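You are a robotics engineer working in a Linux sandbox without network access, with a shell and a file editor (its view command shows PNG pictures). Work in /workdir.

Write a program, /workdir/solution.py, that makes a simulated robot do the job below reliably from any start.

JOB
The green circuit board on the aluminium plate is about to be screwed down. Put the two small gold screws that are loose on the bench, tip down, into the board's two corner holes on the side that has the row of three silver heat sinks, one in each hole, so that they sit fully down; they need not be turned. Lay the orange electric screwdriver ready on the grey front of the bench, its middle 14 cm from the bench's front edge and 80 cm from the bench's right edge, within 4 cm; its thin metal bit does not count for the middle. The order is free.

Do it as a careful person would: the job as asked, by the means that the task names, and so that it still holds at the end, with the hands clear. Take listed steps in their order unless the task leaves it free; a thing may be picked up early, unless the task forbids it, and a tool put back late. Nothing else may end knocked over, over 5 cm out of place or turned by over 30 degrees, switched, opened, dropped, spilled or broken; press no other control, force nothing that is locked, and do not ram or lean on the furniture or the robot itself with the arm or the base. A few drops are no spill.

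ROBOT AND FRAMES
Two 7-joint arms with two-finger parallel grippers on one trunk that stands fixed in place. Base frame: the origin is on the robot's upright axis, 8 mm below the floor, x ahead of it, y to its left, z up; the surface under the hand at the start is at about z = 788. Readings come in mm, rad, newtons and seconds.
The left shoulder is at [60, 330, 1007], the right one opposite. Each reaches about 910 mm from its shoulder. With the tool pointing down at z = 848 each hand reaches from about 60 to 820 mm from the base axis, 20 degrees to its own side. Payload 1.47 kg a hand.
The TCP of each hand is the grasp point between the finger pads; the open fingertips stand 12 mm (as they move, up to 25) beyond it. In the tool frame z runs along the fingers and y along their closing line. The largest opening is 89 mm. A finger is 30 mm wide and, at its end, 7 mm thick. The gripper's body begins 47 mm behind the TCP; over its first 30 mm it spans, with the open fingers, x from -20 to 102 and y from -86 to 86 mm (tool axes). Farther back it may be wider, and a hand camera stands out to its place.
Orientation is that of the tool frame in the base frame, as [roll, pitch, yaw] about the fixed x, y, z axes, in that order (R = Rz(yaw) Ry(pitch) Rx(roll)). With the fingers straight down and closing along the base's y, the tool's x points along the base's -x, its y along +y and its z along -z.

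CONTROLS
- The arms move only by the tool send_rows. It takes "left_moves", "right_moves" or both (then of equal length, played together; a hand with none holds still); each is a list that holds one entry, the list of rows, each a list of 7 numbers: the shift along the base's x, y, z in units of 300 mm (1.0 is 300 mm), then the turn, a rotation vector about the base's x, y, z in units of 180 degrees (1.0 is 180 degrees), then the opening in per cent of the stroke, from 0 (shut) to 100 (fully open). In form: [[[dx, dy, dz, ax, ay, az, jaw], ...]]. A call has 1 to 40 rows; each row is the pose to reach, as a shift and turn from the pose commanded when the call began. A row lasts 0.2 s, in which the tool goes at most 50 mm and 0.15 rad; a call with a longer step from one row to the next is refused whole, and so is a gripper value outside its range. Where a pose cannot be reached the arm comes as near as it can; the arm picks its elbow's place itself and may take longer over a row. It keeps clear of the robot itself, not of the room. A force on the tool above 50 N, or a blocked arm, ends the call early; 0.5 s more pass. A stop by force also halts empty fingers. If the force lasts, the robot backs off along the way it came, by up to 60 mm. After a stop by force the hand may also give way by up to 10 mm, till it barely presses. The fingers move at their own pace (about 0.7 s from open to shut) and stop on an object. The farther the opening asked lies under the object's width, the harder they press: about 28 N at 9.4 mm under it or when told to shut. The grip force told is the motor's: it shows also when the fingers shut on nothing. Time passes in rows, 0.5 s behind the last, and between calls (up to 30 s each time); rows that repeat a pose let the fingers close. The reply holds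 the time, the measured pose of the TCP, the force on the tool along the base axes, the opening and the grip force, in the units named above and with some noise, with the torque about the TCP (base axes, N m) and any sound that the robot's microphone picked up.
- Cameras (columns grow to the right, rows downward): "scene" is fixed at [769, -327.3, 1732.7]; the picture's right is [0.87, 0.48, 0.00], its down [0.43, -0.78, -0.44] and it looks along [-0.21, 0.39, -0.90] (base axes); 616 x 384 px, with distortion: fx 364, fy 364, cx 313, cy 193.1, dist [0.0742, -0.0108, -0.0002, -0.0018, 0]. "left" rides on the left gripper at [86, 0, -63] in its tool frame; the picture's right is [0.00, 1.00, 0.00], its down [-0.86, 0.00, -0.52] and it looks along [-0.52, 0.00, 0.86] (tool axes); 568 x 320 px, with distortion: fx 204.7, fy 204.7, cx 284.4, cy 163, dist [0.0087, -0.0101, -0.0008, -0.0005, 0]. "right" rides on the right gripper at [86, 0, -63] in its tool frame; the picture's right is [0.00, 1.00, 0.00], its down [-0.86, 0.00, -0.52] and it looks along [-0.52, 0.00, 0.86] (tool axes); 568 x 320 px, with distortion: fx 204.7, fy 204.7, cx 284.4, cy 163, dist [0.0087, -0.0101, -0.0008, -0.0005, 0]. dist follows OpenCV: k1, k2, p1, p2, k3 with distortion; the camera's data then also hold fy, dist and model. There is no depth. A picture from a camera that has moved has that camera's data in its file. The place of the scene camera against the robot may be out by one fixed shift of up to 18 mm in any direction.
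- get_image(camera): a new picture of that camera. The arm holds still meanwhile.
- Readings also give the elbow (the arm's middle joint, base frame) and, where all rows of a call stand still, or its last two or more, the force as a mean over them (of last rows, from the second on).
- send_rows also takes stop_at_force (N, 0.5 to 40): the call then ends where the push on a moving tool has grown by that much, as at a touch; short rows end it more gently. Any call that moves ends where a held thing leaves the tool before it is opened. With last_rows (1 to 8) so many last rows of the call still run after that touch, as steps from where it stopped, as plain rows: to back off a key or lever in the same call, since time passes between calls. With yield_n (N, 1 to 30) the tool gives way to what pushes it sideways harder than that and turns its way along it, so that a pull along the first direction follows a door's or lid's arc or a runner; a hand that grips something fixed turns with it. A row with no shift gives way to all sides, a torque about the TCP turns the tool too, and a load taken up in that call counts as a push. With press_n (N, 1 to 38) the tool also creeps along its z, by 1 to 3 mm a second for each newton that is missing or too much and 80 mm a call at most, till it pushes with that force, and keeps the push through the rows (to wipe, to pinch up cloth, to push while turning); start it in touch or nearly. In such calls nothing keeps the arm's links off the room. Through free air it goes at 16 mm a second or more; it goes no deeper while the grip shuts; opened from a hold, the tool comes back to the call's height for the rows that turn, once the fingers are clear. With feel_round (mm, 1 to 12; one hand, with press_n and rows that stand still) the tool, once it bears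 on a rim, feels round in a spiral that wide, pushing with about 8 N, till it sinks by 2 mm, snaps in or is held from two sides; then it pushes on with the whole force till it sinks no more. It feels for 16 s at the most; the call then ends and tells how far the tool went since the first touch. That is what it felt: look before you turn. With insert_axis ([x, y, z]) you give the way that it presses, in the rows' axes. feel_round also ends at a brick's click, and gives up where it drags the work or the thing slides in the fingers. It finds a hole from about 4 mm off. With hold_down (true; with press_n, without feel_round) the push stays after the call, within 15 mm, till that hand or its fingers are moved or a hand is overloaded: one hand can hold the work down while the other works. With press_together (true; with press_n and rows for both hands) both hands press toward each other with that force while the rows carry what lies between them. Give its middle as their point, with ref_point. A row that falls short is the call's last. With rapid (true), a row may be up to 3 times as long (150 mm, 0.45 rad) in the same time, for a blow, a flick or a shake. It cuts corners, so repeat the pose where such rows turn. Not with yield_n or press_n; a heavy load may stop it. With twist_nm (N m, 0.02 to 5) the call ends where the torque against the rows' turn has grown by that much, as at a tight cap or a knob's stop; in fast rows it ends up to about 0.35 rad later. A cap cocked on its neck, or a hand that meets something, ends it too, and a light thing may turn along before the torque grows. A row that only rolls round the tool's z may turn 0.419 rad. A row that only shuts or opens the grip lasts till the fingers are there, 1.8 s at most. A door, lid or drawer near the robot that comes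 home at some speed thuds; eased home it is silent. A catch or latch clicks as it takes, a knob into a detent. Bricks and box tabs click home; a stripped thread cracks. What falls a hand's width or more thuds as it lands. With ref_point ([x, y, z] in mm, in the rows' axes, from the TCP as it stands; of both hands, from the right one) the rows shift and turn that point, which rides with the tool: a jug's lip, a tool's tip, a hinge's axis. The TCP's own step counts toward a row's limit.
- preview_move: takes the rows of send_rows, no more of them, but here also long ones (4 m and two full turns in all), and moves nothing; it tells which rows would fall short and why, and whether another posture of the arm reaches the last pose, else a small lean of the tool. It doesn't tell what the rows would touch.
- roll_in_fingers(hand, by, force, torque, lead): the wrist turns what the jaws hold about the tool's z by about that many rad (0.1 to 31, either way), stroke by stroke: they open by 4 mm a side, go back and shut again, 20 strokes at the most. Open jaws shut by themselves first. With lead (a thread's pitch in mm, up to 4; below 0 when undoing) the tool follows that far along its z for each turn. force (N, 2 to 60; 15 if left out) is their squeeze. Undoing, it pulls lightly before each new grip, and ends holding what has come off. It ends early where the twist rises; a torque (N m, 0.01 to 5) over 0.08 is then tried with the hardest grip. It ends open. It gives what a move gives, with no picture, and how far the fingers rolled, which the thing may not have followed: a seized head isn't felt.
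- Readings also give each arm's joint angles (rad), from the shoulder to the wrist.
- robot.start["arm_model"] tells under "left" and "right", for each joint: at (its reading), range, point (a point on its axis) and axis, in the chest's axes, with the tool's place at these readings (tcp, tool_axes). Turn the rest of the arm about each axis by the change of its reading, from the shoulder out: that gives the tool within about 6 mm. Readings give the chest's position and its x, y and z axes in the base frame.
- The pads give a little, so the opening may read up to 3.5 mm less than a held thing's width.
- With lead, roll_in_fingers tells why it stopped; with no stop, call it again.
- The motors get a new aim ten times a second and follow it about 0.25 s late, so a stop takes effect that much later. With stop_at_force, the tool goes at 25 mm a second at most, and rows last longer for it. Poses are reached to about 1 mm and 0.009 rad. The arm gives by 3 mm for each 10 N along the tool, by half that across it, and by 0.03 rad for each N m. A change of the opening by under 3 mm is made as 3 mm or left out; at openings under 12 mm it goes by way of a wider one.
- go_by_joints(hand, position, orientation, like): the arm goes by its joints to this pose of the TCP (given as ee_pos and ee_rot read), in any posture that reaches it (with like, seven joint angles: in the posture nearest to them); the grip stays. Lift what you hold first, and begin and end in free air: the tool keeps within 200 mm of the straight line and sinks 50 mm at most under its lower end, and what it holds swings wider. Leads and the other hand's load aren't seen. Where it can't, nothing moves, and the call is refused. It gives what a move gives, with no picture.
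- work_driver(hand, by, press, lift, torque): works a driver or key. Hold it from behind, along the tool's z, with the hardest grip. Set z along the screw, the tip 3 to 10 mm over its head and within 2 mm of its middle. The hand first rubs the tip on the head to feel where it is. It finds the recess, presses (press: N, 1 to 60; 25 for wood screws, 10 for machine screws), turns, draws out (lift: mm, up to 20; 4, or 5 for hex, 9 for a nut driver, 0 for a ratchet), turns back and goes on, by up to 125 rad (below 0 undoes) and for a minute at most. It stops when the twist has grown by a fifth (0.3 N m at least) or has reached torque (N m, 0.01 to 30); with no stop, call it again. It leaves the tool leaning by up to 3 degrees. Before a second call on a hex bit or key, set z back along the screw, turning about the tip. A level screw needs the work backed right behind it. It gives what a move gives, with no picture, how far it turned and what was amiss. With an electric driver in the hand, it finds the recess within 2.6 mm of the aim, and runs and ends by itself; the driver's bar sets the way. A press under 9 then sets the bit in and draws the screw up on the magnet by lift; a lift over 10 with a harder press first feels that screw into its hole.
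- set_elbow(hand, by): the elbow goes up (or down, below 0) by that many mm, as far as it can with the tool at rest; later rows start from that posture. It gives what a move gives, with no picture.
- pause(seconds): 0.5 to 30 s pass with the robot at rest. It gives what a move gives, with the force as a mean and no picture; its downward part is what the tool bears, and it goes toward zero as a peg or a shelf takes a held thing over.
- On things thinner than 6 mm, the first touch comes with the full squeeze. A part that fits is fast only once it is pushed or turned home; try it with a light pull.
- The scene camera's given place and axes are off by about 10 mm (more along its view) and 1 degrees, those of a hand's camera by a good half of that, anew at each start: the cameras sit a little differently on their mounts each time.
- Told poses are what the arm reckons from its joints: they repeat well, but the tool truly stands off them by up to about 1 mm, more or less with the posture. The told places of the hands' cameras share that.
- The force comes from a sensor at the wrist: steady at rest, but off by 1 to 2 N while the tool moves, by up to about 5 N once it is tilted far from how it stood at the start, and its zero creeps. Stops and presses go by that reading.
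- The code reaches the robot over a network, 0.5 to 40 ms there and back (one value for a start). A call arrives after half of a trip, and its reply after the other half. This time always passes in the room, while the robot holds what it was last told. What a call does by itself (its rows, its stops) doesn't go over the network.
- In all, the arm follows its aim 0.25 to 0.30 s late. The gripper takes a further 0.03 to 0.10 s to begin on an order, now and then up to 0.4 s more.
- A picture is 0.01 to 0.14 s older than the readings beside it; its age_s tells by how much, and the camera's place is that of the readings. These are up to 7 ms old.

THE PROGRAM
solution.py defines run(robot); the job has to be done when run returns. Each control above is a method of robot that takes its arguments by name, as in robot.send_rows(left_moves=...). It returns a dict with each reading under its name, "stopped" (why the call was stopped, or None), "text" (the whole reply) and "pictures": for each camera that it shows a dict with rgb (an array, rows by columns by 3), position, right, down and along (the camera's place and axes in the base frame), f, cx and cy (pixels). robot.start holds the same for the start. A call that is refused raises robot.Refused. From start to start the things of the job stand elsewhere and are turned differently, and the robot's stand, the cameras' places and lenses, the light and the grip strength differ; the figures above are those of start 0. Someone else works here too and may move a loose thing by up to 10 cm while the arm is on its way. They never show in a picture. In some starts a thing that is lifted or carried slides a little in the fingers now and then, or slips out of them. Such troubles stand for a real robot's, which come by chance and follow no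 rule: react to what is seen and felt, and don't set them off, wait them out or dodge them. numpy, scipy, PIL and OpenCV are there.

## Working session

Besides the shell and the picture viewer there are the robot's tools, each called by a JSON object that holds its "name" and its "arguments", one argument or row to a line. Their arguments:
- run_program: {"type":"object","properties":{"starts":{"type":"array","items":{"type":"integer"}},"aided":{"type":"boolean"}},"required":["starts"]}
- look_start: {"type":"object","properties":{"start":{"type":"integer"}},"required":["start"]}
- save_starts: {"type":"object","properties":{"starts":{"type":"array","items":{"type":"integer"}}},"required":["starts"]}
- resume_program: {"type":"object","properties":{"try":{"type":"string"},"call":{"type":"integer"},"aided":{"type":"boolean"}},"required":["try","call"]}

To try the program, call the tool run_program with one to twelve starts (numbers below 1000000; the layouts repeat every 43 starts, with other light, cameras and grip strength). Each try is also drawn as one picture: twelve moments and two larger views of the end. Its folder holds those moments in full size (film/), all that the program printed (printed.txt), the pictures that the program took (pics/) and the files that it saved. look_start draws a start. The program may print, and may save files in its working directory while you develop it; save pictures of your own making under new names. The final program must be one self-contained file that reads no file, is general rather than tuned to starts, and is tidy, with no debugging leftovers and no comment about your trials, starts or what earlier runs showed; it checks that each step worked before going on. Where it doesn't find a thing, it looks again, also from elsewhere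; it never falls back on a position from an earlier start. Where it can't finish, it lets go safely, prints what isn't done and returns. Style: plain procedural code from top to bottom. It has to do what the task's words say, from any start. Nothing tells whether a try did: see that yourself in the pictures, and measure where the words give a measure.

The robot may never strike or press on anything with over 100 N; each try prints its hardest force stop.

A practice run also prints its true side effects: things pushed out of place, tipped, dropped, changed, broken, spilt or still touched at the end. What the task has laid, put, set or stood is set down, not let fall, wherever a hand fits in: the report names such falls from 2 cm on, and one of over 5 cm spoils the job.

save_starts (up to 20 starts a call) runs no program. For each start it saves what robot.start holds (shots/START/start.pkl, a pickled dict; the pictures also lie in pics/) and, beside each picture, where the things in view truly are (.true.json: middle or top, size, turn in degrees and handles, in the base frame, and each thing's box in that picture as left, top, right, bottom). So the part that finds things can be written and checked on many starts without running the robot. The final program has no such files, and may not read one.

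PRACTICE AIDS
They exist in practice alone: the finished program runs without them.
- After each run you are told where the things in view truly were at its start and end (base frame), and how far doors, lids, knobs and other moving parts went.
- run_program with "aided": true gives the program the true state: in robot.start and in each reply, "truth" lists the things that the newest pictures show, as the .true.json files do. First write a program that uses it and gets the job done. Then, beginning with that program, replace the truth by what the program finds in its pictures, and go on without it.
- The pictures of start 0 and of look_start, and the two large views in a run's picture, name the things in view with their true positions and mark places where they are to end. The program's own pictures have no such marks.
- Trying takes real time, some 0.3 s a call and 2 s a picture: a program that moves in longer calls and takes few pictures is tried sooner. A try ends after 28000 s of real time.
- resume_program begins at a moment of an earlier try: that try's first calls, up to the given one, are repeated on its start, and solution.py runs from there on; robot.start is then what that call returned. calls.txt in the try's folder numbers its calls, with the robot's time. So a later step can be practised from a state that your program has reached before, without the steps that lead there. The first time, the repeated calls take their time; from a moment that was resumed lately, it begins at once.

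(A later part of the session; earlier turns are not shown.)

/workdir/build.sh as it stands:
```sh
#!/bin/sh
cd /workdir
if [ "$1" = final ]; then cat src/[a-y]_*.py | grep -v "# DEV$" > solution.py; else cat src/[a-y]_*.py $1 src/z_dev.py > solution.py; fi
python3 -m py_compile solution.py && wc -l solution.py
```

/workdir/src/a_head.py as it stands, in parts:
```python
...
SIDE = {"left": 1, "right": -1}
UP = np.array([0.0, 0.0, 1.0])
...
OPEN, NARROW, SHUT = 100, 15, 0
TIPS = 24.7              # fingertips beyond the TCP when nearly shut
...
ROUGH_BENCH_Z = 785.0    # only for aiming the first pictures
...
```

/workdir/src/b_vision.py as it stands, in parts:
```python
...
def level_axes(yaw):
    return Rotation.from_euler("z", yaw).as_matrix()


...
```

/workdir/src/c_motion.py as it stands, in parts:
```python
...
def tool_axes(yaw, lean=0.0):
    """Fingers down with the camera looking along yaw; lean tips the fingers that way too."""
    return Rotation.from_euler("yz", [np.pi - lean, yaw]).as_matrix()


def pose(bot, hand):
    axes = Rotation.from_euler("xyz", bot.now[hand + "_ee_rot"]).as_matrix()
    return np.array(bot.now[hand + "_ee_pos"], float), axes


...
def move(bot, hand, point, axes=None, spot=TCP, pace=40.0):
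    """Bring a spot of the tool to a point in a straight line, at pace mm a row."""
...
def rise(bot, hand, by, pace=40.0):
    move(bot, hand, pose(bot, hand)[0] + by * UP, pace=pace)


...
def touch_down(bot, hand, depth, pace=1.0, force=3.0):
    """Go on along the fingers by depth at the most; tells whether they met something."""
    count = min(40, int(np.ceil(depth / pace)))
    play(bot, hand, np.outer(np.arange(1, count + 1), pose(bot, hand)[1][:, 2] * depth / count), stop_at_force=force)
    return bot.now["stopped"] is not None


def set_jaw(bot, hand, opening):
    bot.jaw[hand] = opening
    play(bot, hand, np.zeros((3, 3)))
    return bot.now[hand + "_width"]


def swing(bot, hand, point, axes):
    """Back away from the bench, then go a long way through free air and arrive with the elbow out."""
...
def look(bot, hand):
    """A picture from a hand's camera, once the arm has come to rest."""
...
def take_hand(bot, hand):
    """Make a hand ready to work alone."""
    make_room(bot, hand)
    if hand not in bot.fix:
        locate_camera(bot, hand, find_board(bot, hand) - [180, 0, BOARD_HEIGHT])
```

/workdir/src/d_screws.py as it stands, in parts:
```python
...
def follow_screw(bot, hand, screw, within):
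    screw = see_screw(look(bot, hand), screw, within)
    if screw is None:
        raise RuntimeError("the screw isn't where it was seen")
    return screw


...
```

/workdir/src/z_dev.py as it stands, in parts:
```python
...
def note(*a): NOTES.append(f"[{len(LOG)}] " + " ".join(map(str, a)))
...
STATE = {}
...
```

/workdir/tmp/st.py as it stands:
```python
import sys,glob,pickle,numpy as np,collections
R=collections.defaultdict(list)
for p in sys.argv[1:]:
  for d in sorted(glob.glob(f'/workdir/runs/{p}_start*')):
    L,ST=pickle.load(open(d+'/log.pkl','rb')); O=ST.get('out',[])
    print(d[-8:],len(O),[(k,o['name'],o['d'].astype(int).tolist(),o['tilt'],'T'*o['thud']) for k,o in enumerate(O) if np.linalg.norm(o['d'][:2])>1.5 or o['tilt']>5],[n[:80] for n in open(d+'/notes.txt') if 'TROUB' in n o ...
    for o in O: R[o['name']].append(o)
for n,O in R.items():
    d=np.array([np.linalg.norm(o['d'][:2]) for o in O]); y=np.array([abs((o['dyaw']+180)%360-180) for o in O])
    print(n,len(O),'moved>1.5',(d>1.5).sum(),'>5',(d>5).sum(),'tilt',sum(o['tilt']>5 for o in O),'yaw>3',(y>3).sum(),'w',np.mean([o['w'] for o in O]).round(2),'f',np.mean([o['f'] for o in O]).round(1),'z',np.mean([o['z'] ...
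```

{"name": "run_program", "arguments": {
  "starts": [14,13,0,5,3,9],
  "aided": true
}}

```text
start 14: the program ran to its end; ended at 72 s after 55 calls; force stops 0; side effects: none; picture: runs/012_start14/film.png
truly, at the start (base frame, mm): board screw middle [458.0, 354.0, 788.0], turned -86.0 degrees; near left screw hole top [656.0, 274.0, 799.0], turned -86.0 degrees; near right screw hole top [675.0, 108.0, 799.0], turned -86.0 degrees; electric screwdriver middle [558.0, -65.0, 811.0], turned -112.0 degrees; grey bench front top [420.0, 322.0, 789.0], turned -86.0 degrees; direction switch middle [557.0, -60.0, 835.0], slid to 0.0 (shut 0.0, open 9.0); screwdriver trigger middle [596.0, -30.0, 811.0], turned to -0.0 degrees (shut 0.0, open 6.0); torque ring middle [593.0, 30.0, 811.0], turned to -0.0 degrees (shut -60.0, open 60.0); screwdriver bit middle [609.0, 68.0, 811.0], turned to -0.0 degrees (shut 0.0, open 360.0); bright blue parts bin middle [590.0, 577.0, 812.0], turned -88.0 degrees; air screwdriver bit middle [758.0, -26.0, 798.0], turned to 0.0 degrees (shut 0.0, open 360.0); power board middle [738.0, 200.0, 829.0], turned -83.0 degrees; dark blue parts bin middle [665.0, 576.0, 809.0], turned -88.0 degrees; aluminium chassis plate middle [759.0, 178.0, 837.0], turned -83.0 degrees
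truly, at the end (base frame, mm): near left screw hole top [656.0, 274.0, 799.0], turned -86.0 degrees; board screw middle [469.0, 185.0, 788.0], turned -86.0 degrees; near right screw hole top [675.0, 108.0, 799.0], turned -86.0 degrees; electric screwdriver middle [558.0, -65.0, 811.0], turned -112.0 degrees; grey bench front top [420.0, 322.0, 789.0], turned -86.0 degrees; bright blue parts bin middle [590.0, 577.0, 812.0], turned -88.0 degrees; screwdriver bit middle [609.0, 68.0, 811.0], turned to -0.0 degrees (shut 0.0, open 360.0); power board middle [738.0, 200.0, 829.0], turned -83.0 degrees; torque ring middle [593.0, 30.0, 811.0], turned to -0.0 degrees (shut -60.0, open 60.0); dark blue parts bin middle [665.0, 576.0, 809.0], turned -88.0 degrees; aluminium chassis plate middle [759.0, 178.0, 837.0], turned -83.0 degrees; screwdriver trigger middle [596.0, -30.0, 811.0], turned to -0.0 degrees (shut 0.0, open 6.0); thermistor wire middle [821.0, 99.0, 845.0]
truly, parts that move: direction switch slides from 0 (shut) to 9 (open) mm: 0 at the start, 0 to 0 on the way, 0 at the end; screwdriver trigger turns from 0 (shut) to 6 (open) degrees: -0 at the start, -0 to -0 on the way, -0 at the end; torque ring turns from -60 (shut) to 60 (open) degrees: -0 at the start, -0 to -0 on the way, -0 at the end; screwdriver bit turns from 0 (shut) to 360 (open) degrees: -0 at the start, -0 to -0 on the way, -0 at the end; air screwdriver bit turns from 0 (shut) to 360 (open) degrees: 0 at the start, 0 to 0 on the way, 0 at the end

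start 13: the program ran to its end; ended at 74 s after 55 calls; force stops 0; side effects: none; picture: runs/012_start13/film.png
truly, at the start (base frame, mm): board screw middle [466.0, 224.0, 773.0], turned -85.0 degrees; near left screw hole top [665.0, 149.0, 784.0], turned -85.0 degrees; near right screw hole top [689.0, -16.0, 784.0], turned -85.0 degrees; electric screwdriver middle [648.0, -283.0, 796.0], turned -114.0 degrees; grey bench front top [429.0, 191.0, 774.0], turned -85.0 degrees; direction switch middle [647.0, -278.0, 820.0], slid to 0.0 (shut 0.0, open 9.0); torque ring middle [686.0, -190.0, 796.0], turned to -0.0 degrees (shut -60.0, open 60.0); screwdriver trigger middle [687.0, -250.0, 796.0], turned to -0.0 degrees (shut 0.0, open 6.0); screwdriver bit middle [703.0, -152.0, 796.0], turned to -0.0 degrees (shut 0.0, open 360.0); bright blue parts bin middle [592.0, 451.0, 797.0], turned -87.0 degrees; power board middle [749.0, 76.0, 814.0], turned -82.0 degrees; dark blue parts bin middle [667.0, 451.0, 794.0], turned -86.0 degrees; air screwdriver bit middle [774.0, -149.0, 783.0], turned to 0.0 degrees (shut 0.0, open 360.0); dark green screw box middle [751.0, 433.0, 800.0], turned -87.0 degrees; aluminium chassis plate middle [771.0, 55.0, 822.0], turned -82.0 degrees
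truly, at the end (base frame, mm): near left screw hole top [665.0, 149.0, 784.0], turned -85.0 degrees; board screw middle [481.0, 55.0, 773.0], turned -85.0 degrees; electric screwdriver middle [648.0, -283.0, 796.0], turned -114.0 degrees; grey bench front top [429.0, 191.0, 774.0], turned -85.0 degrees; bright blue parts bin middle [592.0, 451.0, 797.0], turned -87.0 degrees; power board middle [749.0, 76.0, 814.0], turned -82.0 degrees; dark blue parts bin middle [667.0, 451.0, 794.0], turned -86.0 degrees; aluminium chassis plate middle [771.0, 55.0, 822.0], turned -82.0 degrees; screwdriver bit middle [703.0, -152.0, 796.0], turned to -0.0 degrees (shut 0.0, open 360.0); thermistor wire middle [835.0, -22.0, 830.0]; direction switch middle [647.0, -278.0, 820.0], slid to 0.0 (shut 0.0, open 9.0); torque ring middle [686.0, -190.0, 796.0], turned to -0.0 degrees (shut -60.0, open 60.0)
truly, parts that move: direction switch slides from 0 (shut) to 9 (open) mm: 0 at the start, 0 to 0 on the way, 0 at the end; torque ring turns from -60 (shut) to 60 (open) degrees: -0 at the start, -0 to -0 on the way, -0 at the end; screwdriver trigger turns from 0 (shut) to 6 (open) degrees: -0 at the start, -0 to -0 on the way, -0 at the end; screwdriver bit turns from 0 (shut) to 360 (open) degrees: -0 at the start, -0 to -0 on the way, -0 at the end; air screwdriver bit turns from 0 (shut) to 360 (open) degrees: 0 at the start, 0 to 0 on the way, 0 at the end

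start 0: the program ran to its end; ended at 51 s after 42 calls; force stops 0; side effects: none; picture: runs/012_start0/film.png
truly, at the start (base frame, mm): near left screw hole top [707.0, 196.0, 797.0], turned -94.0 degrees; near right screw hole top [704.0, 29.0, 797.0], turned -94.0 degrees; electric screwdriver middle [589.0, -227.0, 810.0], turned -95.0 degrees; grey bench front top [480.0, 275.0, 788.0], turned -94.0 degrees; direction switch middle [586.0, -223.0, 834.0], slid to 0.0 (shut 0.0, open 9.0); torque ring middle [596.0, -126.0, 810.0], turned to -0.0 degrees (shut -60.0, open 60.0); screwdriver bit middle [600.0, -85.0, 810.0], turned to -0.0 degrees (shut 0.0, open 360.0); screwdriver trigger middle [616.0, -183.0, 810.0], turned to -0.0 degrees (shut 0.0, open 6.0); air screwdriver bit middle [768.0, -116.0, 796.0], turned to 0.0 degrees (shut 0.0, open 360.0); aluminium chassis plate middle [797.0, 86.0, 835.0], turned -91.0 degrees
truly, at the end (base frame, mm): board screw middle [522.0, 302.0, 786.0], turned -94.0 degrees; near left screw hole top [707.0, 196.0, 797.0], turned -94.0 degrees; near right screw hole top [704.0, 29.0, 797.0], turned -94.0 degrees; electric screwdriver middle [589.0, -227.0, 810.0], turned -95.0 degrees; grey bench front top [480.0, 275.0, 788.0], turned -94.0 degrees; screwdriver bit middle [600.0, -85.0, 810.0], turned to -0.0 degrees (shut 0.0, open 360.0); torque ring middle [596.0, -126.0, 810.0], turned to -0.0 degrees (shut -60.0, open 60.0); power board middle [778.0, 111.0, 827.0], turned -91.0 degrees; screwdriver trigger middle [616.0, -183.0, 810.0], turned to -0.0 degrees (shut 0.0, open 6.0); aluminium chassis plate middle [797.0, 86.0, 835.0], turned -91.0 degrees; direction switch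 middle [586.0, -223.0, 834.0], slid to 0.0 (shut 0.0, open 9.0); air screwdriver bit middle [768.0, -116.0, 796.0], turned to 0.0 degrees (shut 0.0, open 360.0); thermistor wire middle [848.0, 1.0, 843.0]; sensor lead middle [846.0, -77.0, 803.0]; sensor lead middle [846.0, -80.0, 803.0]; air screwdriver middle [866.0, -118.0, 796.0], turned -2.0 degrees
truly, parts that move: direction switch slides from 0 (shut) to 9 (open) mm: 0 at the start, 0 to 0 on the way, 0 at the end; torque ring turns from -60 (shut) to 60 (open) degrees: -0 at the start, -0 to -0 on the way, -0 at the end; screwdriver bit turns from 0 (shut) to 360 (open) degrees: -0 at the start, -0 to -0 on the way, -0 at the end; screwdriver trigger turns from 0 (shut) to 6 (open) degrees: -0 at the start, -0 to -0 on the way, -0 at the end; air screwdriver bit turns from 0 (shut) to 360 (open) degrees: 0 at the start, 0 to 0 on the way, 0 at the end

start 5: the program ran to its end; ended at 23 s after 18 calls; force stops 0; side effects: none; picture: runs/012_start5/film.png
truly, at the start (base frame, mm): near left screw hole top [639.0, 126.0, 781.0], turned -94.0 degrees; near right screw hole top [636.0, -41.0, 781.0], turned -94.0 degrees; electric screwdriver middle [577.0, -267.0, 794.0], turned -153.0 degrees; grey bench front top [412.0, 204.0, 772.0], turned -94.0 degrees; direction switch middle [579.0, -263.0, 818.0], slid to 0.0 (shut 0.0, open 9.0); screwdriver trigger middle [628.0, -265.0, 794.0], turned to -0.0 degrees (shut 0.0, open 6.0); torque ring middle [665.0, -219.0, 794.0], turned to 0.0 degrees (shut -60.0, open 60.0); power board middle [710.0, 41.0, 811.0], turned -91.0 degrees; screwdriver bit middle [702.0, -200.0, 794.0], turned to -0.0 degrees (shut 0.0, open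 360.0); air screwdriver bit middle [700.0, -186.0, 780.0], turned to 0.0 degrees (shut 0.0, open 360.0); bright blue parts bin middle [614.0, 435.0, 795.0], turned -96.0 degrees; aluminium chassis plate middle [728.0, 16.0, 819.0], turned -91.0 degrees; thermistor wire middle [779.0, -69.0, 827.0]; dark blue parts bin middle [688.0, 424.0, 792.0], turned -96.0 degrees; coiled air hose middle [840.0, -299.0, 1031.0]; sensor lead middle [778.0, -150.0, 787.0]
truly, at the end (base frame, mm): near left screw hole top [639.0, 126.0, 781.0], turned -94.0 degrees; near right screw hole top [636.0, -41.0, 781.0], turned -94.0 degrees; electric screwdriver middle [577.0, -267.0, 794.0], turned -153.0 degrees; grey bench front top [412.0, 204.0, 772.0], turned -94.0 degrees; power board middle [710.0, 41.0, 811.0], turned -91.0 degrees; bright blue parts bin middle [614.0, 435.0, 795.0], turned -96.0 degrees; direction switch middle [579.0, -263.0, 818.0], slid to 0.0 (shut 0.0, open 9.0); aluminium chassis plate middle [728.0, 16.0, 819.0], turned -91.0 degrees; dark blue parts bin middle [688.0, 424.0, 792.0], turned -96.0 degrees; screwdriver trigger middle [628.0, -265.0, 794.0], turned to -0.0 degrees (shut 0.0, open 6.0)
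truly, parts that move: direction switch slides from 0 (shut) to 9 (open) mm: 0 at the start, 0 to 0 on the way, 0 at the end; screwdriver trigger turns from 0 (shut) to 6 (open) degrees: -0 at the start, -0 to -0 on the way, -0 at the end; torque ring turns from -60 (shut) to 60 (open) degrees: 0 at the start, 0 to 0 on the way, 0 at the end; screwdriver bit turns from 0 (shut) to 360 (open) degrees: -0 at the start, -0 to -0 on the way, -0 at the end; air screwdriver bit turns from 0 (shut) to 360 (open) degrees: 0 at the start, 0 to 0 on the way, 0 at the end

start 3: the program ran to its end; ended at 91 s after 69 calls; force stops 0; side effects: set screw is still touched; picture: runs/012_start3/film.png
truly, at the start (base frame, mm): board screw middle [458.0, 389.0, 787.0], turned -85.0 degrees; near left screw hole top [658.0, 315.0, 797.0], turned -85.0 degrees; board screw middle [474.0, 220.0, 787.0], turned -85.0 degrees; near right screw hole top [682.0, 150.0, 797.0], turned -85.0 degrees; electric screwdriver middle [657.0, -109.0, 810.0], turned -136.0 degrees; grey bench front top [421.0, 356.0, 788.0], turned -85.0 degrees; bright blue parts bin middle [583.0, 616.0, 811.0], turned -87.0 degrees; dark blue parts bin middle [658.0, 617.0, 808.0], turned -86.0 degrees; screwdriver trigger middle [706.0, -92.0, 810.0], turned to -0.0 degrees (shut 0.0, open 6.0); torque ring middle [727.0, -36.0, 810.0], turned to 0.0 degrees (shut -60.0, open 60.0); dark green screw box middle [742.0, 600.0, 814.0], turned -86.0 degrees; screwdriver bit middle [756.0, -8.0, 810.0], turned to -0.0 degrees (shut 0.0, open 360.0); terminal screw middle [580.0, 771.0, 791.0], turned 116.0 degrees; power board middle [742.0, 243.0, 827.0], turned -82.0 degrees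; air screwdriver bit middle [769.0, 18.0, 796.0], turned to 0.0 degrees (shut 0.0, open 360.0)
truly, at the end (base frame, mm): near left screw hole top [658.0, 315.0, 797.0], turned -85.0 degrees; board screw middle [453.0, 214.0, 788.0], turned 170.0 degrees; near right screw hole top [682.0, 150.0, 797.0], turned -85.0 degrees; electric screwdriver middle [657.0, -109.0, 810.0], turned -136.0 degrees; grey bench front top [421.0, 356.0, 788.0], turned -85.0 degrees; power board middle [742.0, 243.0, 827.0], turned -82.0 degrees; aluminium chassis plate middle [764.0, 222.0, 835.0], turned -82.0 degrees; air screwdriver bit middle [769.0, 18.0, 796.0], turned to 0.0 degrees (shut 0.0, open 360.0); torque ring middle [727.0, -36.0, 810.0], turned to 0.0 degrees (shut -60.0, open 60.0); screwdriver bit middle [756.0, -8.0, 810.0], turned to -0.0 degrees (shut 0.0, open 360.0); thermistor wire middle [828.0, 145.0, 844.0]; screwdriver trigger middle [706.0, -92.0, 810.0], turned to -0.0 degrees (shut 0.0, open 6.0); sensor lead middle [839.0, 69.0, 803.0]; sensor lead middle [840.0, 65.0, 803.0]; bright blue parts bin middle [583.0, 616.0, 811.0], turned -87.0 degrees; choke lead middle [899.0, 151.0, 837.0]
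truly, parts that move: screwdriver trigger turns from 0 (shut) to 6 (open) degrees: -0 at the start, -0 to -0 on the way, -0 at the end; torque ring turns from -60 (shut) to 60 (open) degrees: 0 at the start, 0 to 0 on the way, 0 at the end; screwdriver bit turns from 0 (shut) to 360 (open) degrees: -0 at the start, -0 to -0 on the way, -0 at the end; air screwdriver bit turns from 0 (shut) to 360 (open) degrees: 0 at the start, 0 to 0 on the way, 0 at the end

start 9: the program ran to its end; ended at 111 s after 81 calls; force stops 0; side effects: none; picture: runs/012_start9/film.png
truly, at the start (base frame, mm): near left screw hole top [713.0, 174.0, 786.0], turned -87.0 degrees; near right screw hole top [730.0, 8.0, 786.0], turned -87.0 degrees; electric screwdriver middle [653.0, -230.0, 798.0], turned -168.0 degrees; grey bench front top [477.0, 224.0, 776.0], turned -87.0 degrees; direction switch middle [656.0, -226.0, 823.0], slid to 0.0 (shut 0.0, open 9.0); screwdriver trigger middle [704.0, -243.0, 798.0], turned to -0.0 degrees (shut 0.0, open 6.0); torque ring middle [752.0, -207.0, 798.0], turned to 0.0 degrees (shut -60.0, open 60.0); screwdriver bit middle [792.0, -199.0, 798.0], turned to -0.0 degrees (shut 0.0, open 360.0); bright blue parts bin middle [650.0, 478.0, 799.0], turned -89.0 degrees; air screwdriver bit middle [811.0, -128.0, 785.0], turned to 0.0 degrees (shut 0.0, open 360.0)
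truly, at the end (base frame, mm): near left screw hole top [713.0, 174.0, 786.0], turned -87.0 degrees; near right screw hole top [730.0, 8.0, 786.0], turned -87.0 degrees; electric screwdriver middle [653.0, -230.0, 798.0], turned -168.0 degrees; grey bench front top [477.0, 224.0, 776.0], turned -87.0 degrees; power board middle [793.0, 99.0, 816.0], turned -84.0 degrees; direction switch middle [656.0, -226.0, 823.0], slid to 0.0 (shut 0.0, open 9.0); aluminium chassis plate middle [814.0, 76.0, 824.0], turned -84.0 degrees; air screwdriver bit middle [811.0, -128.0, 785.0], turned to 0.0 degrees (shut 0.0, open 360.0); screwdriver trigger middle [704.0, -243.0, 798.0], turned to -0.0 degrees (shut 0.0, open 6.0); torque ring middle [752.0, -207.0, 798.0], turned to 0.0 degrees (shut -60.0, open 60.0); screwdriver bit middle [792.0, -199.0, 798.0], turned to -0.0 degrees (shut 0.0, open 360.0); air screwdriver middle [909.0, -118.0, 785.0], turned 6.0 degrees; choke lead middle [947.0, 0.0, 825.0]; choke lead middle [951.0, 29.0, 869.0]; choke lead middle [954.0, -18.0, 817.0]; choke lead middle [953.0, -26.0, 826.0]
truly, parts that move: direction switch slides from 0 (shut) to 9 (open) mm: 0 at the start, 0 to 0 on the way, 0 at the end; screwdriver trigger turns from 0 (shut) to 6 (open) degrees: -0 at the start, -0 to -0 on the way, -0 at the end; torque ring turns from -60 (shut) to 60 (open) degrees: 0 at the start, 0 to 0 on the way, 0 at the end; screwdriver bit turns from 0 (shut) to 360 (open) degrees: -0 at the start, -0 to -0 on the way, -0 at the end; air screwdriver bit turns from 0 (shut) to 360 (open) degrees: 0 at the start, 0 to 0 on the way, 0 at the end
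```

```bash
cd /workdir && python3 tmp/st.py 012
```

```text
2_start0 2 [(1, 'wide', [0, -6, 0], 5, '')] ["[42] TROUBLE the screw isn't where it was seen\n"]
_start13 4 [(3, 'light', [0, -6, -1], 5, '')] ["[55] TROUBLE the screw isn't where it was seen\n"]
_start14 4 [(3, 'wide', [1, -7, 1], 5, '')] ["[55] TROUBLE the screw isn't where it was seen\n"]
2_start3 6 [(4, 'light', [0, -5, 0], 5, ''), (5, 'base', [-21, -6, -1], 41, '')] ["[55] TROUBLE the screw isn't where it was seen\n"]
2_start5 0 [] []
2_start9 7 [(0, 'base', [-54, -7, 5], 180, ''), (5, 'wide', [0, -2, -21], 5, ''), (6, 'base', [0, -7, -1], 5, '')] ["[81] TROUBLE the screw isn't where it was seen\n"]
light 4 moved>1.5 2 >5 1 tilt 0 yaw>3 0 w 5.82 f 11.8 z 2.5 held -8.2
wide 7 moved>1.5 3 >5 2 tilt 0 yaw>3 0 w 5.07 f 24.6 z 2.6 held -3.9
low 6 moved>1.5 0 >5 0 tilt 0 yaw>3 0 w 7.15 f 27.3 z 0.1 held 0.0
base 6 moved>1.5 3 >5 3 tilt 2 yaw>3 2 w 6.0 f 26.6 z 2.2 held -1.3
```

```bash
cd /workdir && cat > tmp/l2.py <<'E'
import sys,pickle,numpy as np
from scipy.spatial.transform import Rotation
L,ST=pickle.load(open('/workdir/runs/'+sys.argv[1]+'/log.pkl','rb'))
a,b=int(sys.argv[2]),int(sys.argv[3])
for i,l in enumerate(L):
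    if not a<=i<b or 'refused' in l or l['name']=='get_image': continue
    kw=l['kw']; h=kw.get('hand') or kw.get('camera') or ('left' if 'left_moves' in kw else 'right' if 'right_moves' in kw else h); r=l['last']
    P=np.array(r[h+'_ee_pos']); R=Rotation.from_euler('xyz',r[h+'_ee_rot']).as_matrix(); Q=P+R@[-10,0,24.7]
    T=[t for t in l['r'].get('truth',[]) if t['name']=='board screw' and np.linalg.norm(t['centre']-Q)<90]
    print(i,'>'.join(l['st'].replace('>play','').split('>')[-2:]),r['time'],'w',r[h+'_width'],r[h+'_grasp_force'],Q.round(1),'F',r[h+'_force'],[(np.array(t['centre']).astype(int).tolist(),t['tilt'],t['yaw']) for t in T],(r['stopped'] or '')[:60],'THUD'*('thud' in r['text']))
E
python3 tmp/l2.py 012_start9 17 81; python3 tmp/l2.py 012_start14 34 55
```

```text
34 move 47.7 w 7.1 28.8 [459.1 357.7 792.9] F [0.8, 0.0, 0.0] [([458, 355, 791], 1, -86.0)]  
35 jaws 49.2 w 35.2 0.1 [459.1 357.7 792.9] F [0.6, 0.0, 0.0] [([458, 355, 788], 0, -86.0)]  
36 set_jaw 50.8 w 13.3 0.0 [459.1 357.7 792.9] F [0.7, 0.0, 0.0] [([458, 355, 788], 0, -86.0)]  
37 move 51.5 w 13.3 0.0 [458.3 356.8 793.9] F [0.7, 0.2, -0.3] [([458, 355, 788], 0, -86.0)]  
38 touch_down 53.6 w 13.3 0.0 [458.6 356.8 790.2] F [0.5, 0.0, 0.0] [([458, 355, 788], 0, -86.0)] stopped in row 8 (left hand): the force on the tool changed  
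39 jaws 55.2 w 7.1 23.4 [458.6 356.7 790.3] F [0.5, 0.0, 0.0] [([458, 354, 788], 1, -86.0)]  
40 rise>move 56.3 w 7.1 22.9 [458.7 356.9 798.6] F [0.4, 0.1, -0.4] [([458, 355, 796], 1, -86.0)]  
41 move 57.6 w 7.1 23.7 [459.1 357.1 792.4] F [0.5, 0.1, 0.1] [([459, 355, 790], 1, -87.0)]  
42 jaws 59.0 w 13.3 0.1 [459.2 357.6 792. ] F [0.4, 0.0, -0.2] [([459, 355, 768], 5, -87.0)]  
43 move 59.7 w 13.3 0.0 [458.2 356.9 794.1] F [0.5, 0.2, -0.3] [([459, 353, 769], 5, -87.0)]  
44 touch_down 62.1 w 13.3 0.1 [458.4 356.6 790.2] F [0.5, -0.1, 0.2] [([460, 343, 769], 5, -87.0)] stopped in row 10 (left hand): the force on the tool changed 
45 jaws 63.5 w 0.0 20.1 [458.4 356.6 790.2] F [0.5, -0.1, 0.1] [([460, 338, 768], 5, -87.0)]  
46 rise>move 64.6 w 0.0 20.4 [458.2 356.8 797.9] F [0.2, 0.0, -0.3] [([460, 333, 768], 5, -87.0)]  
47 move 65.7 w 0.0 19.7 [459.  357.2 793.2] F [0.4, 0.1, -0.2] [([460, 329, 768], 5, -87.0)]  
48 jaws 67.2 w 36.0 0.1 [459.1 357.2 793.2] F [0.4, 0.1, -0.2] [([461, 322, 769], 5, -87.0)]  
49 set_jaw 68.8 w 12.8 0.0 [459.1 357.2 793.2] F [0.4, 0.1, -0.2] [([461, 316, 769], 5, -87.0)]  
50 rise>move 69.5 w 12.8 0.1 [458.6 357.3 807.8] F [0.5, 0.2, -0.2] [([461, 313, 768], 5, -87.0)]  
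51 move 70.4 w 12.8 0.0 [471.9 322.1 825. ] F [0.5, 0.2, -0.4] [([461, 308, 768], 5, -87.0)]  
52 move 71.3 w 12.8 0.1 [459.8 320.7 805.4] F [0.4, -0.3, 0.1] [([462, 304, 769], 5, -87.0)]  
53 follow_screw>look 72.5 w 12.8 0.1 [459.9 321.2 805.5] F [0.6, 0.0, 0.0] [([462, 299, 768], 5, -87.0)]  Traceback (most recent call last):
  File "/workdir/tmp/l2.py", line 7, in <module>
    kw=l['kw']; h=kw.get('hand') or kw.get('camera') or ('left' if 'left_moves' in kw else 'right' if 'right_moves' in kw else h); r=l['last']
                                                                                                                               ^
NameError: name 'h' is not defined
```

```bash
cd /workdir && sed -i 's/^a,b=/h="left"; a,b=/' tmp/l2.py; python3 tmp/l2.py 012_start9 22 33 | cut -c1-130; echo; python3 tmp/l2.py 012_start9 36 72 | cut -c1-130; echo;  python3 tmp/l2.py 012_start3 60 72 | cut -c1-130
```

```text
22 follow_screw>look 30.0 w 13.6 0.1 [515.3 256.5 792.4] F [0.2, 0.1, 0.5] [([516, 256, 775], 0, -87.0)]  
24 move 31.2 w 13.6 0.0 [517.  255.3 780.3] F [0.2, 0.3, 0.5] [([516, 256, 775], 0, -87.0)]  
25 touch_down 33.5 w 13.6 0.0 [516.9 255.7 776.6] F [0.2, 0.1, 0.7] [([516, 256, 775], 0, -87.0)] stopped in row 9 (left hand): th
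26 jaws 35.1 w 7.2 27.6 [516.9 255.7 776.6] F [0.2, -0.1, 0.6] [([516, 256, 775], 1, -87.0)]  
27 rise>move 36.3 w 7.2 27.9 [516.8 255.4 784.1] F [0.3, 0.4, 0.1] [([516, 256, 783], 1, -87.0)]  
28 move 37.4 w 7.2 28.2 [517.  256.3 779.1] F [0.3, 0.2, 0.1] [([516, 257, 778], 1, -87.0)]  
29 jaws 38.8 w 13.2 0.1 [517.  256.4 779.1] F [0.4, 0.1, 0.3] [([462, 250, 783], 180, 129.0)]  
30 rise>move 40.0 w 13.2 0.2 [517.  256.5 804.7] F [0.3, 0.2, 0.4] [([462, 250, 783], 180, 129.0)]  
31 swing>move 41.3 w 13.2 0.1 [495.7 256.3 931.3] F [0.4, 0.1, 0.0] []  
32 swing 43.0 w 13.2 0.0 [534.8  85.9 920.6] F [0.2, 0.4, 0.4] []  

36 follow_screw>look 47.6 w 13.2 0.1 [524.7  85.8 792.3] F [0.3, 0.0, 0.4] [([525, 86, 775], 0, -87.0)]  
38 move 48.8 w 13.2 0.1 [524.7  86.2 780.3] F [0.2, 0.4, 0.3] [([525, 86, 775], 0, -87.0)]  
39 touch_down 51.4 w 13.2 0.1 [525.2  85.8 776.1] F [0.2, 0.2, 0.6] [([525, 86, 775], 0, -87.0)] stopped in row 10 (left hand): th
40 jaws 52.7 w 7.2 28.3 [525.2  85.8 776.1] F [0.4, -0.1, 0.2] [([525, 86, 775], 0, -87.0)]  
41 rise>move 53.9 w 7.2 28.4 [525.2  86.2 784.6] F [0.3, -0.2, 0.0] [([525, 86, 783], 0, -87.0)]  
42 touch_down 57.4 w 7.2 28.3 [525.1  85.9 776. ] F [0.5, 0.0, 0.5] [([525, 86, 775], 0, -87.0)] stopped in row 15 (left hand): th
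43 jaws 58.8 w 13.2 0.0 [525.1  85.9 776.1] F [0.5, 0.0, 0.7] [([525, 86, 775], 0, -87.0)]  
44 move 59.5 w 13.2 0.0 [525.1  86.  780.7] F [0.6, -0.3, 0.2] [([525, 86, 775], 0, -87.0)]  
45 touch_down 61.8 w 13.2 0.3 [525.   85.9 776.6] F [0.2, 0.1, 0.7] [([525, 86, 775], 0, -87.0)] stopped in row 9 (left hand): the
46 jaws 63.2 w 7.2 27.5 [525.8  86.2 776.6] F [0.2, -0.1, 0.3] [([525, 86, 775], 0, -87.0)]  
47 rise>move 64.3 w 7.2 27.8 [525.8  86.2 784.1] F [0.1, 0.0, -0.1] [([525, 86, 783], 0, -87.0)]  
48 touch_down 67.8 w 7.2 28.0 [525.6  85.8 776.4] F [0.1, -0.1, 0.6] [([525, 86, 775], 0, -87.0)] stopped in row 14 (left hand): t
49 jaws 69.1 w 13.2 0.1 [525.8  85.9 776.7] F [0.6, -0.2, 0.5] [([525, 86, 775], 0, -87.0)]  
50 move 69.9 w 13.2 0.0 [524.8  85.7 779.6] F [0.5, -0.1, 0.0] [([525, 86, 775], 0, -87.0)]  
51 touch_down 72.2 w 13.2 0.5 [525.2  85.8 776.3] F [0.4, 0.3, 0.4] [([525, 86, 775], 0, -87.0)] stopped in row 9 (left hand): the
52 jaws 73.5 w 7.2 27.9 [525.1  85.8 776.3] F [0.4, 0.2, 0.2] [([525, 86, 775], 0, -87.0)]  
53 rise>move 74.7 w 7.2 27.3 [525.   85.7 784.6] F [0.2, -0.4, 0.2] [([525, 86, 784], 0, -87.0)]  
54 move 76.0 w 7.2 28.1 [525.2  85.7 778.4] F [0.3, -0.1, 0.3] [([525, 86, 777], 1, -87.0)]  
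55 jaws 77.4 w 35.2 0.1 [525.2  85.7 778.5] F [0.3, -0.2, 0.3] [([525, 86, 775], 0, -86.0)]  
56 set_jaw 78.8 w 13.2 0.1 [525.2  85.7 778.5] F [0.3, -0.5, 0.4] [([525, 86, 775], 0, -86.0)]  
57 move 79.5 w 13.2 0.1 [525.2  85.4 780. ] F [0.2, -0.2, 0.2] [([525, 86, 775], 0, -86.0)]  
58 touch_down 81.8 w 13.2 0.2 [525.2  85.6 776.3] F [0.1, 0.2, 0.6] [([525, 86, 775], 0, -86.0)] stopped in row 9 (left hand): the
59 jaws 83.2 w 7.2 27.8 [525.2  85.6 776.3] F [0.3, 0.1, 0.3] [([525, 86, 775], 1, -86.0)]  
60 rise>move 84.4 w 7.2 28.4 [525.   85.7 784.5] F [0.3, -0.2, 0.1] [([525, 86, 783], 1, -86.0)]  
61 touch_down 88.0 w 7.2 28.1 [525.1  86.  776.3] F [0.3, -0.2, 0.8] [([525, 86, 775], 1, -86.0)] stopped in row 16 (left hand): t
62 jaws 89.4 w 13.2 0.1 [525.1  85.9 776.5] F [0.2, -0.5, 0.8] [([525, 86, 775], 0, -86.0)]  
63 move 90.1 w 13.2 0.0 [525.4  85.4 779.9] F [0.5, -0.2, 0.1] [([525, 86, 775], 0, -86.0)]  
64 touch_down 92.0 w 13.2 0.1 [525.6  85.5 776.4] F [0.3, -0.5, 0.5] [([525, 86, 775], 0, -86.0)] stopped in row 7 (left hand): th
65 jaws 93.4 w 7.2 28.1 [525.6  85.5 776.4] F [0.3, -0.5, 0.3] [([525, 86, 775], 1, -86.0)]  
66 rise>move 94.6 w 7.2 27.8 [525.2  85.2 784.7] F [0.5, -0.4, 0.0] [([525, 85, 783], 1, -86.0)]  
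67 move 95.9 w 7.2 27.9 [525.   86.9 778.4] F [0.7, -0.5, 0.5] [([525, 87, 777], 1, -85.0)]  
68 jaws 97.3 w 35.2 0.0 [525.3  85.5 778.5] F [0.4, -0.3, 0.2] [([525, 85, 756], 5, -85.0)]  
69 set_jaw 98.8 w 13.2 0.0 [525.3  85.5 778.5] F [0.3, -0.5, 0.0] [([525, 79, 755], 5, -85.0)]  
70 move 99.6 w 13.2 0.0 [525.   86.7 779.4] F [0.4, -0.4, 0.3] [([526, 76, 756], 5, -85.0)]  
71 touch_down 101.9 w 13.2 0.1 [525.5  86.  776.2] F [0.2, 0.0, 0.9] [([526, 65, 755], 5, -85.0)] stopped in row 9 (left hand): th

60 move 81.3 w 13.6 0.0 [474.1 219.4 803.4] F [0.0, 0.1, -0.2] [([474, 220, 787], 0, -85.0)]  
61 follow_screw>look 82.4 w 13.6 0.1 [474.4 219.8 804.1] F [0.0, 0.2, -0.1] [([474, 220, 787], 0, -85.0)]  
63 move 83.7 w 13.6 0.0 [474.6 219.7 792. ] F [-0.1, 0.0, 0.4] [([474, 220, 787], 0, -85.0)]  
64 touch_down 85.8 w 13.6 0.0 [474.8 220.  788.6] F [-0.2, 0.0, 0.4] [([474, 220, 787], 0, -85.0)] stopped in row 8 (left hand): t
65 jaws 87.2 w 7.2 27.7 [474.7 220.  788.6] F [0.0, 0.0, 0.1] [([474, 220, 787], 1, -84.0)]  
66 rise>move 88.3 w 7.2 27.9 [474.4 220.  796.6] F [-0.4, 0.1, 0.1] [([473, 220, 795], 1, -84.0)]  
67 move 89.5 w 7.2 27.6 [474.6 220.1 790.8] F [-0.1, 0.1, 0.2] [([474, 220, 789], 1, -84.0)]  
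68 jaws 90.9 w 13.2 0.1 [474.5 220.2 790.8] F [-0.2, 0.1, 0.3] [([453, 214, 788], 41, 170.0)]  
```

```bash
cd /workdir && cat > tmp/exp2.py <<'E'
def jaws(bot, hand, seq):
    if seq == 'roll':
        bot.now = bot.robot.roll_in_fingers(hand=hand, by=0.1, force=2); bot.jaw[hand] = NARROW; note(bot.now['text'][-300:]); return
    for part in (seq if isinstance(seq[0], list) else [seq]):
        rows = [[0, 0, 0, 0, 0, 0, j] for j in part]
        bot.jaw[hand] = part[-1]
        bot.now = bot.robot.send_rows(**{hand + "_moves": [rows]})
    return bot.now[hand + '_width']
STYLES = dict(
    ramp=(0, 2.5, [[3.5] * 2, [7] * 2, [10.5] * 2, [15] * 2], -10),
    fine=(0, 2.5, [.5 * k for k in range(31)], -10),
    zero=(0, 2.5, [[8.2] * 3, [15] * 3], -10),
    just=(0, 2.5, [[9] * 3, [15] * 3], -10),
    mid=(0, 2.5, [15] * 3, 0),
    roll=(0, 2.5, 'roll', -10))
def run(robot):
    bot = SimpleNamespace(robot=robot, now=robot.start, jaw=dict.fromkeys(SIDE, OPEN), gain={}, fix={},
                          bench_z=ROUGH_BENCH_Z, row=None, holes={}, driver_place=None)
    hand = 'left'; take_hand(bot, hand); axes = tool_axes(0)
    o = np.array([t for t in robot.start['truth'] if t['name'] == 'grey bench front'][0]['top']); bot.bench_z = o[2]
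    def tr(near):
        T = [t for t in bot.now['truth'] if t['name'] == 'board screw']
        if not T: return np.zeros(3), -1, 0
        t = min(T, key=lambda t: np.linalg.norm(t['centre'] - near)); return np.array(t['centre']), t['tilt'], t['yaw']
    out = STATE['out'] = []
    names = list(STYLES); K = {420: 0, 429: 1, 480: 2, 412: 3, 421: 4, 477: 5}.get(int(o[0]), 0)
    B = level_axes(np.radians([t for t in robot.start['truth'] if t['name'] == 'grey bench front'][0]['yaw'] + 90))
    for n, s in enumerate([o + B @ [40, 30, 0], o + B @ [40, -140, 0]]):
        name = names[(2 * K + n + K // 3) % len(names)]; g, h, seq, x = STYLES[name]; spot = np.array([x, 0, TIPS])
        swing(bot, hand, s + 170 * UP, axes); set_jaw(bot, hand, NARROW); low = None
        try:
            for k in range(25):
                if low is None:
                    screw = np.array([s[0], s[1], o[2] + 1])
                    move(bot, hand, screw, axes, spot=[0, 0, 60])
                    move(bot, hand, screw + 15 * UP, axes, spot, pace=20)
                    screw = follow_screw(bot, hand, screw, 8)
                    move(bot, hand, screw + 3.5 * UP, axes, spot, pace=5)
                    touch_down(bot, hand, 9, .7); low = pose(bot, hand)[0]; s0 = tr(s)[0]
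                else:
                    move(bot, hand, low + 4 * UP, axes); touch_down(bot, hand, 7, .7)
                w = jaws(bot, hand, [g] * 3); f = bot.now[hand + '_grasp_force']
                rise(bot, hand, 8, pace=3)
                if h: move(bot, hand, low + h * UP, axes, pace=2)
                else: touch_down(bot, hand, 11, .7)
                a = tr(s); z = pose(bot, hand)[0][2] - low[2]
                jaws(bot, hand, seq); b = tr(s); heard = 'thud' in bot.now['text']
                if seq[-1] != NARROW: set_jaw(bot, hand, NARROW)
                out.append(dict(name=name, w=w, f=f, z=z, a=a[0] - s0, d=b[0] - a[0], tilt=b[1], dyaw=b[2] - a[2], thud=heard))
                s = b[0]
                if b[1] > 20 or b[1] < 0 or np.linalg.norm(s - s0) > 80 or s[2] < s0[2] - 5: break
                if np.linalg.norm((s - s0)[:2]) > 1.5: low = None; rise(bot, hand, 15)
        except (RuntimeError, robot.Refused) as e: note('TROUBLE', e)
    swing(bot, hand, [150, 600, 1060], tool_axes(1.8, -0.2)); look(bot, hand)
E
./build.sh tmp/exp2.py; sed -i "s/or o\['tilt'\]>5\],/or o['tilt']>4 or o['d'][2]<-8],/; s/sum(o\['tilt'\]>5/sum(o['tilt']>4/" tmp/st.py
```

```text
825 solution.py
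```

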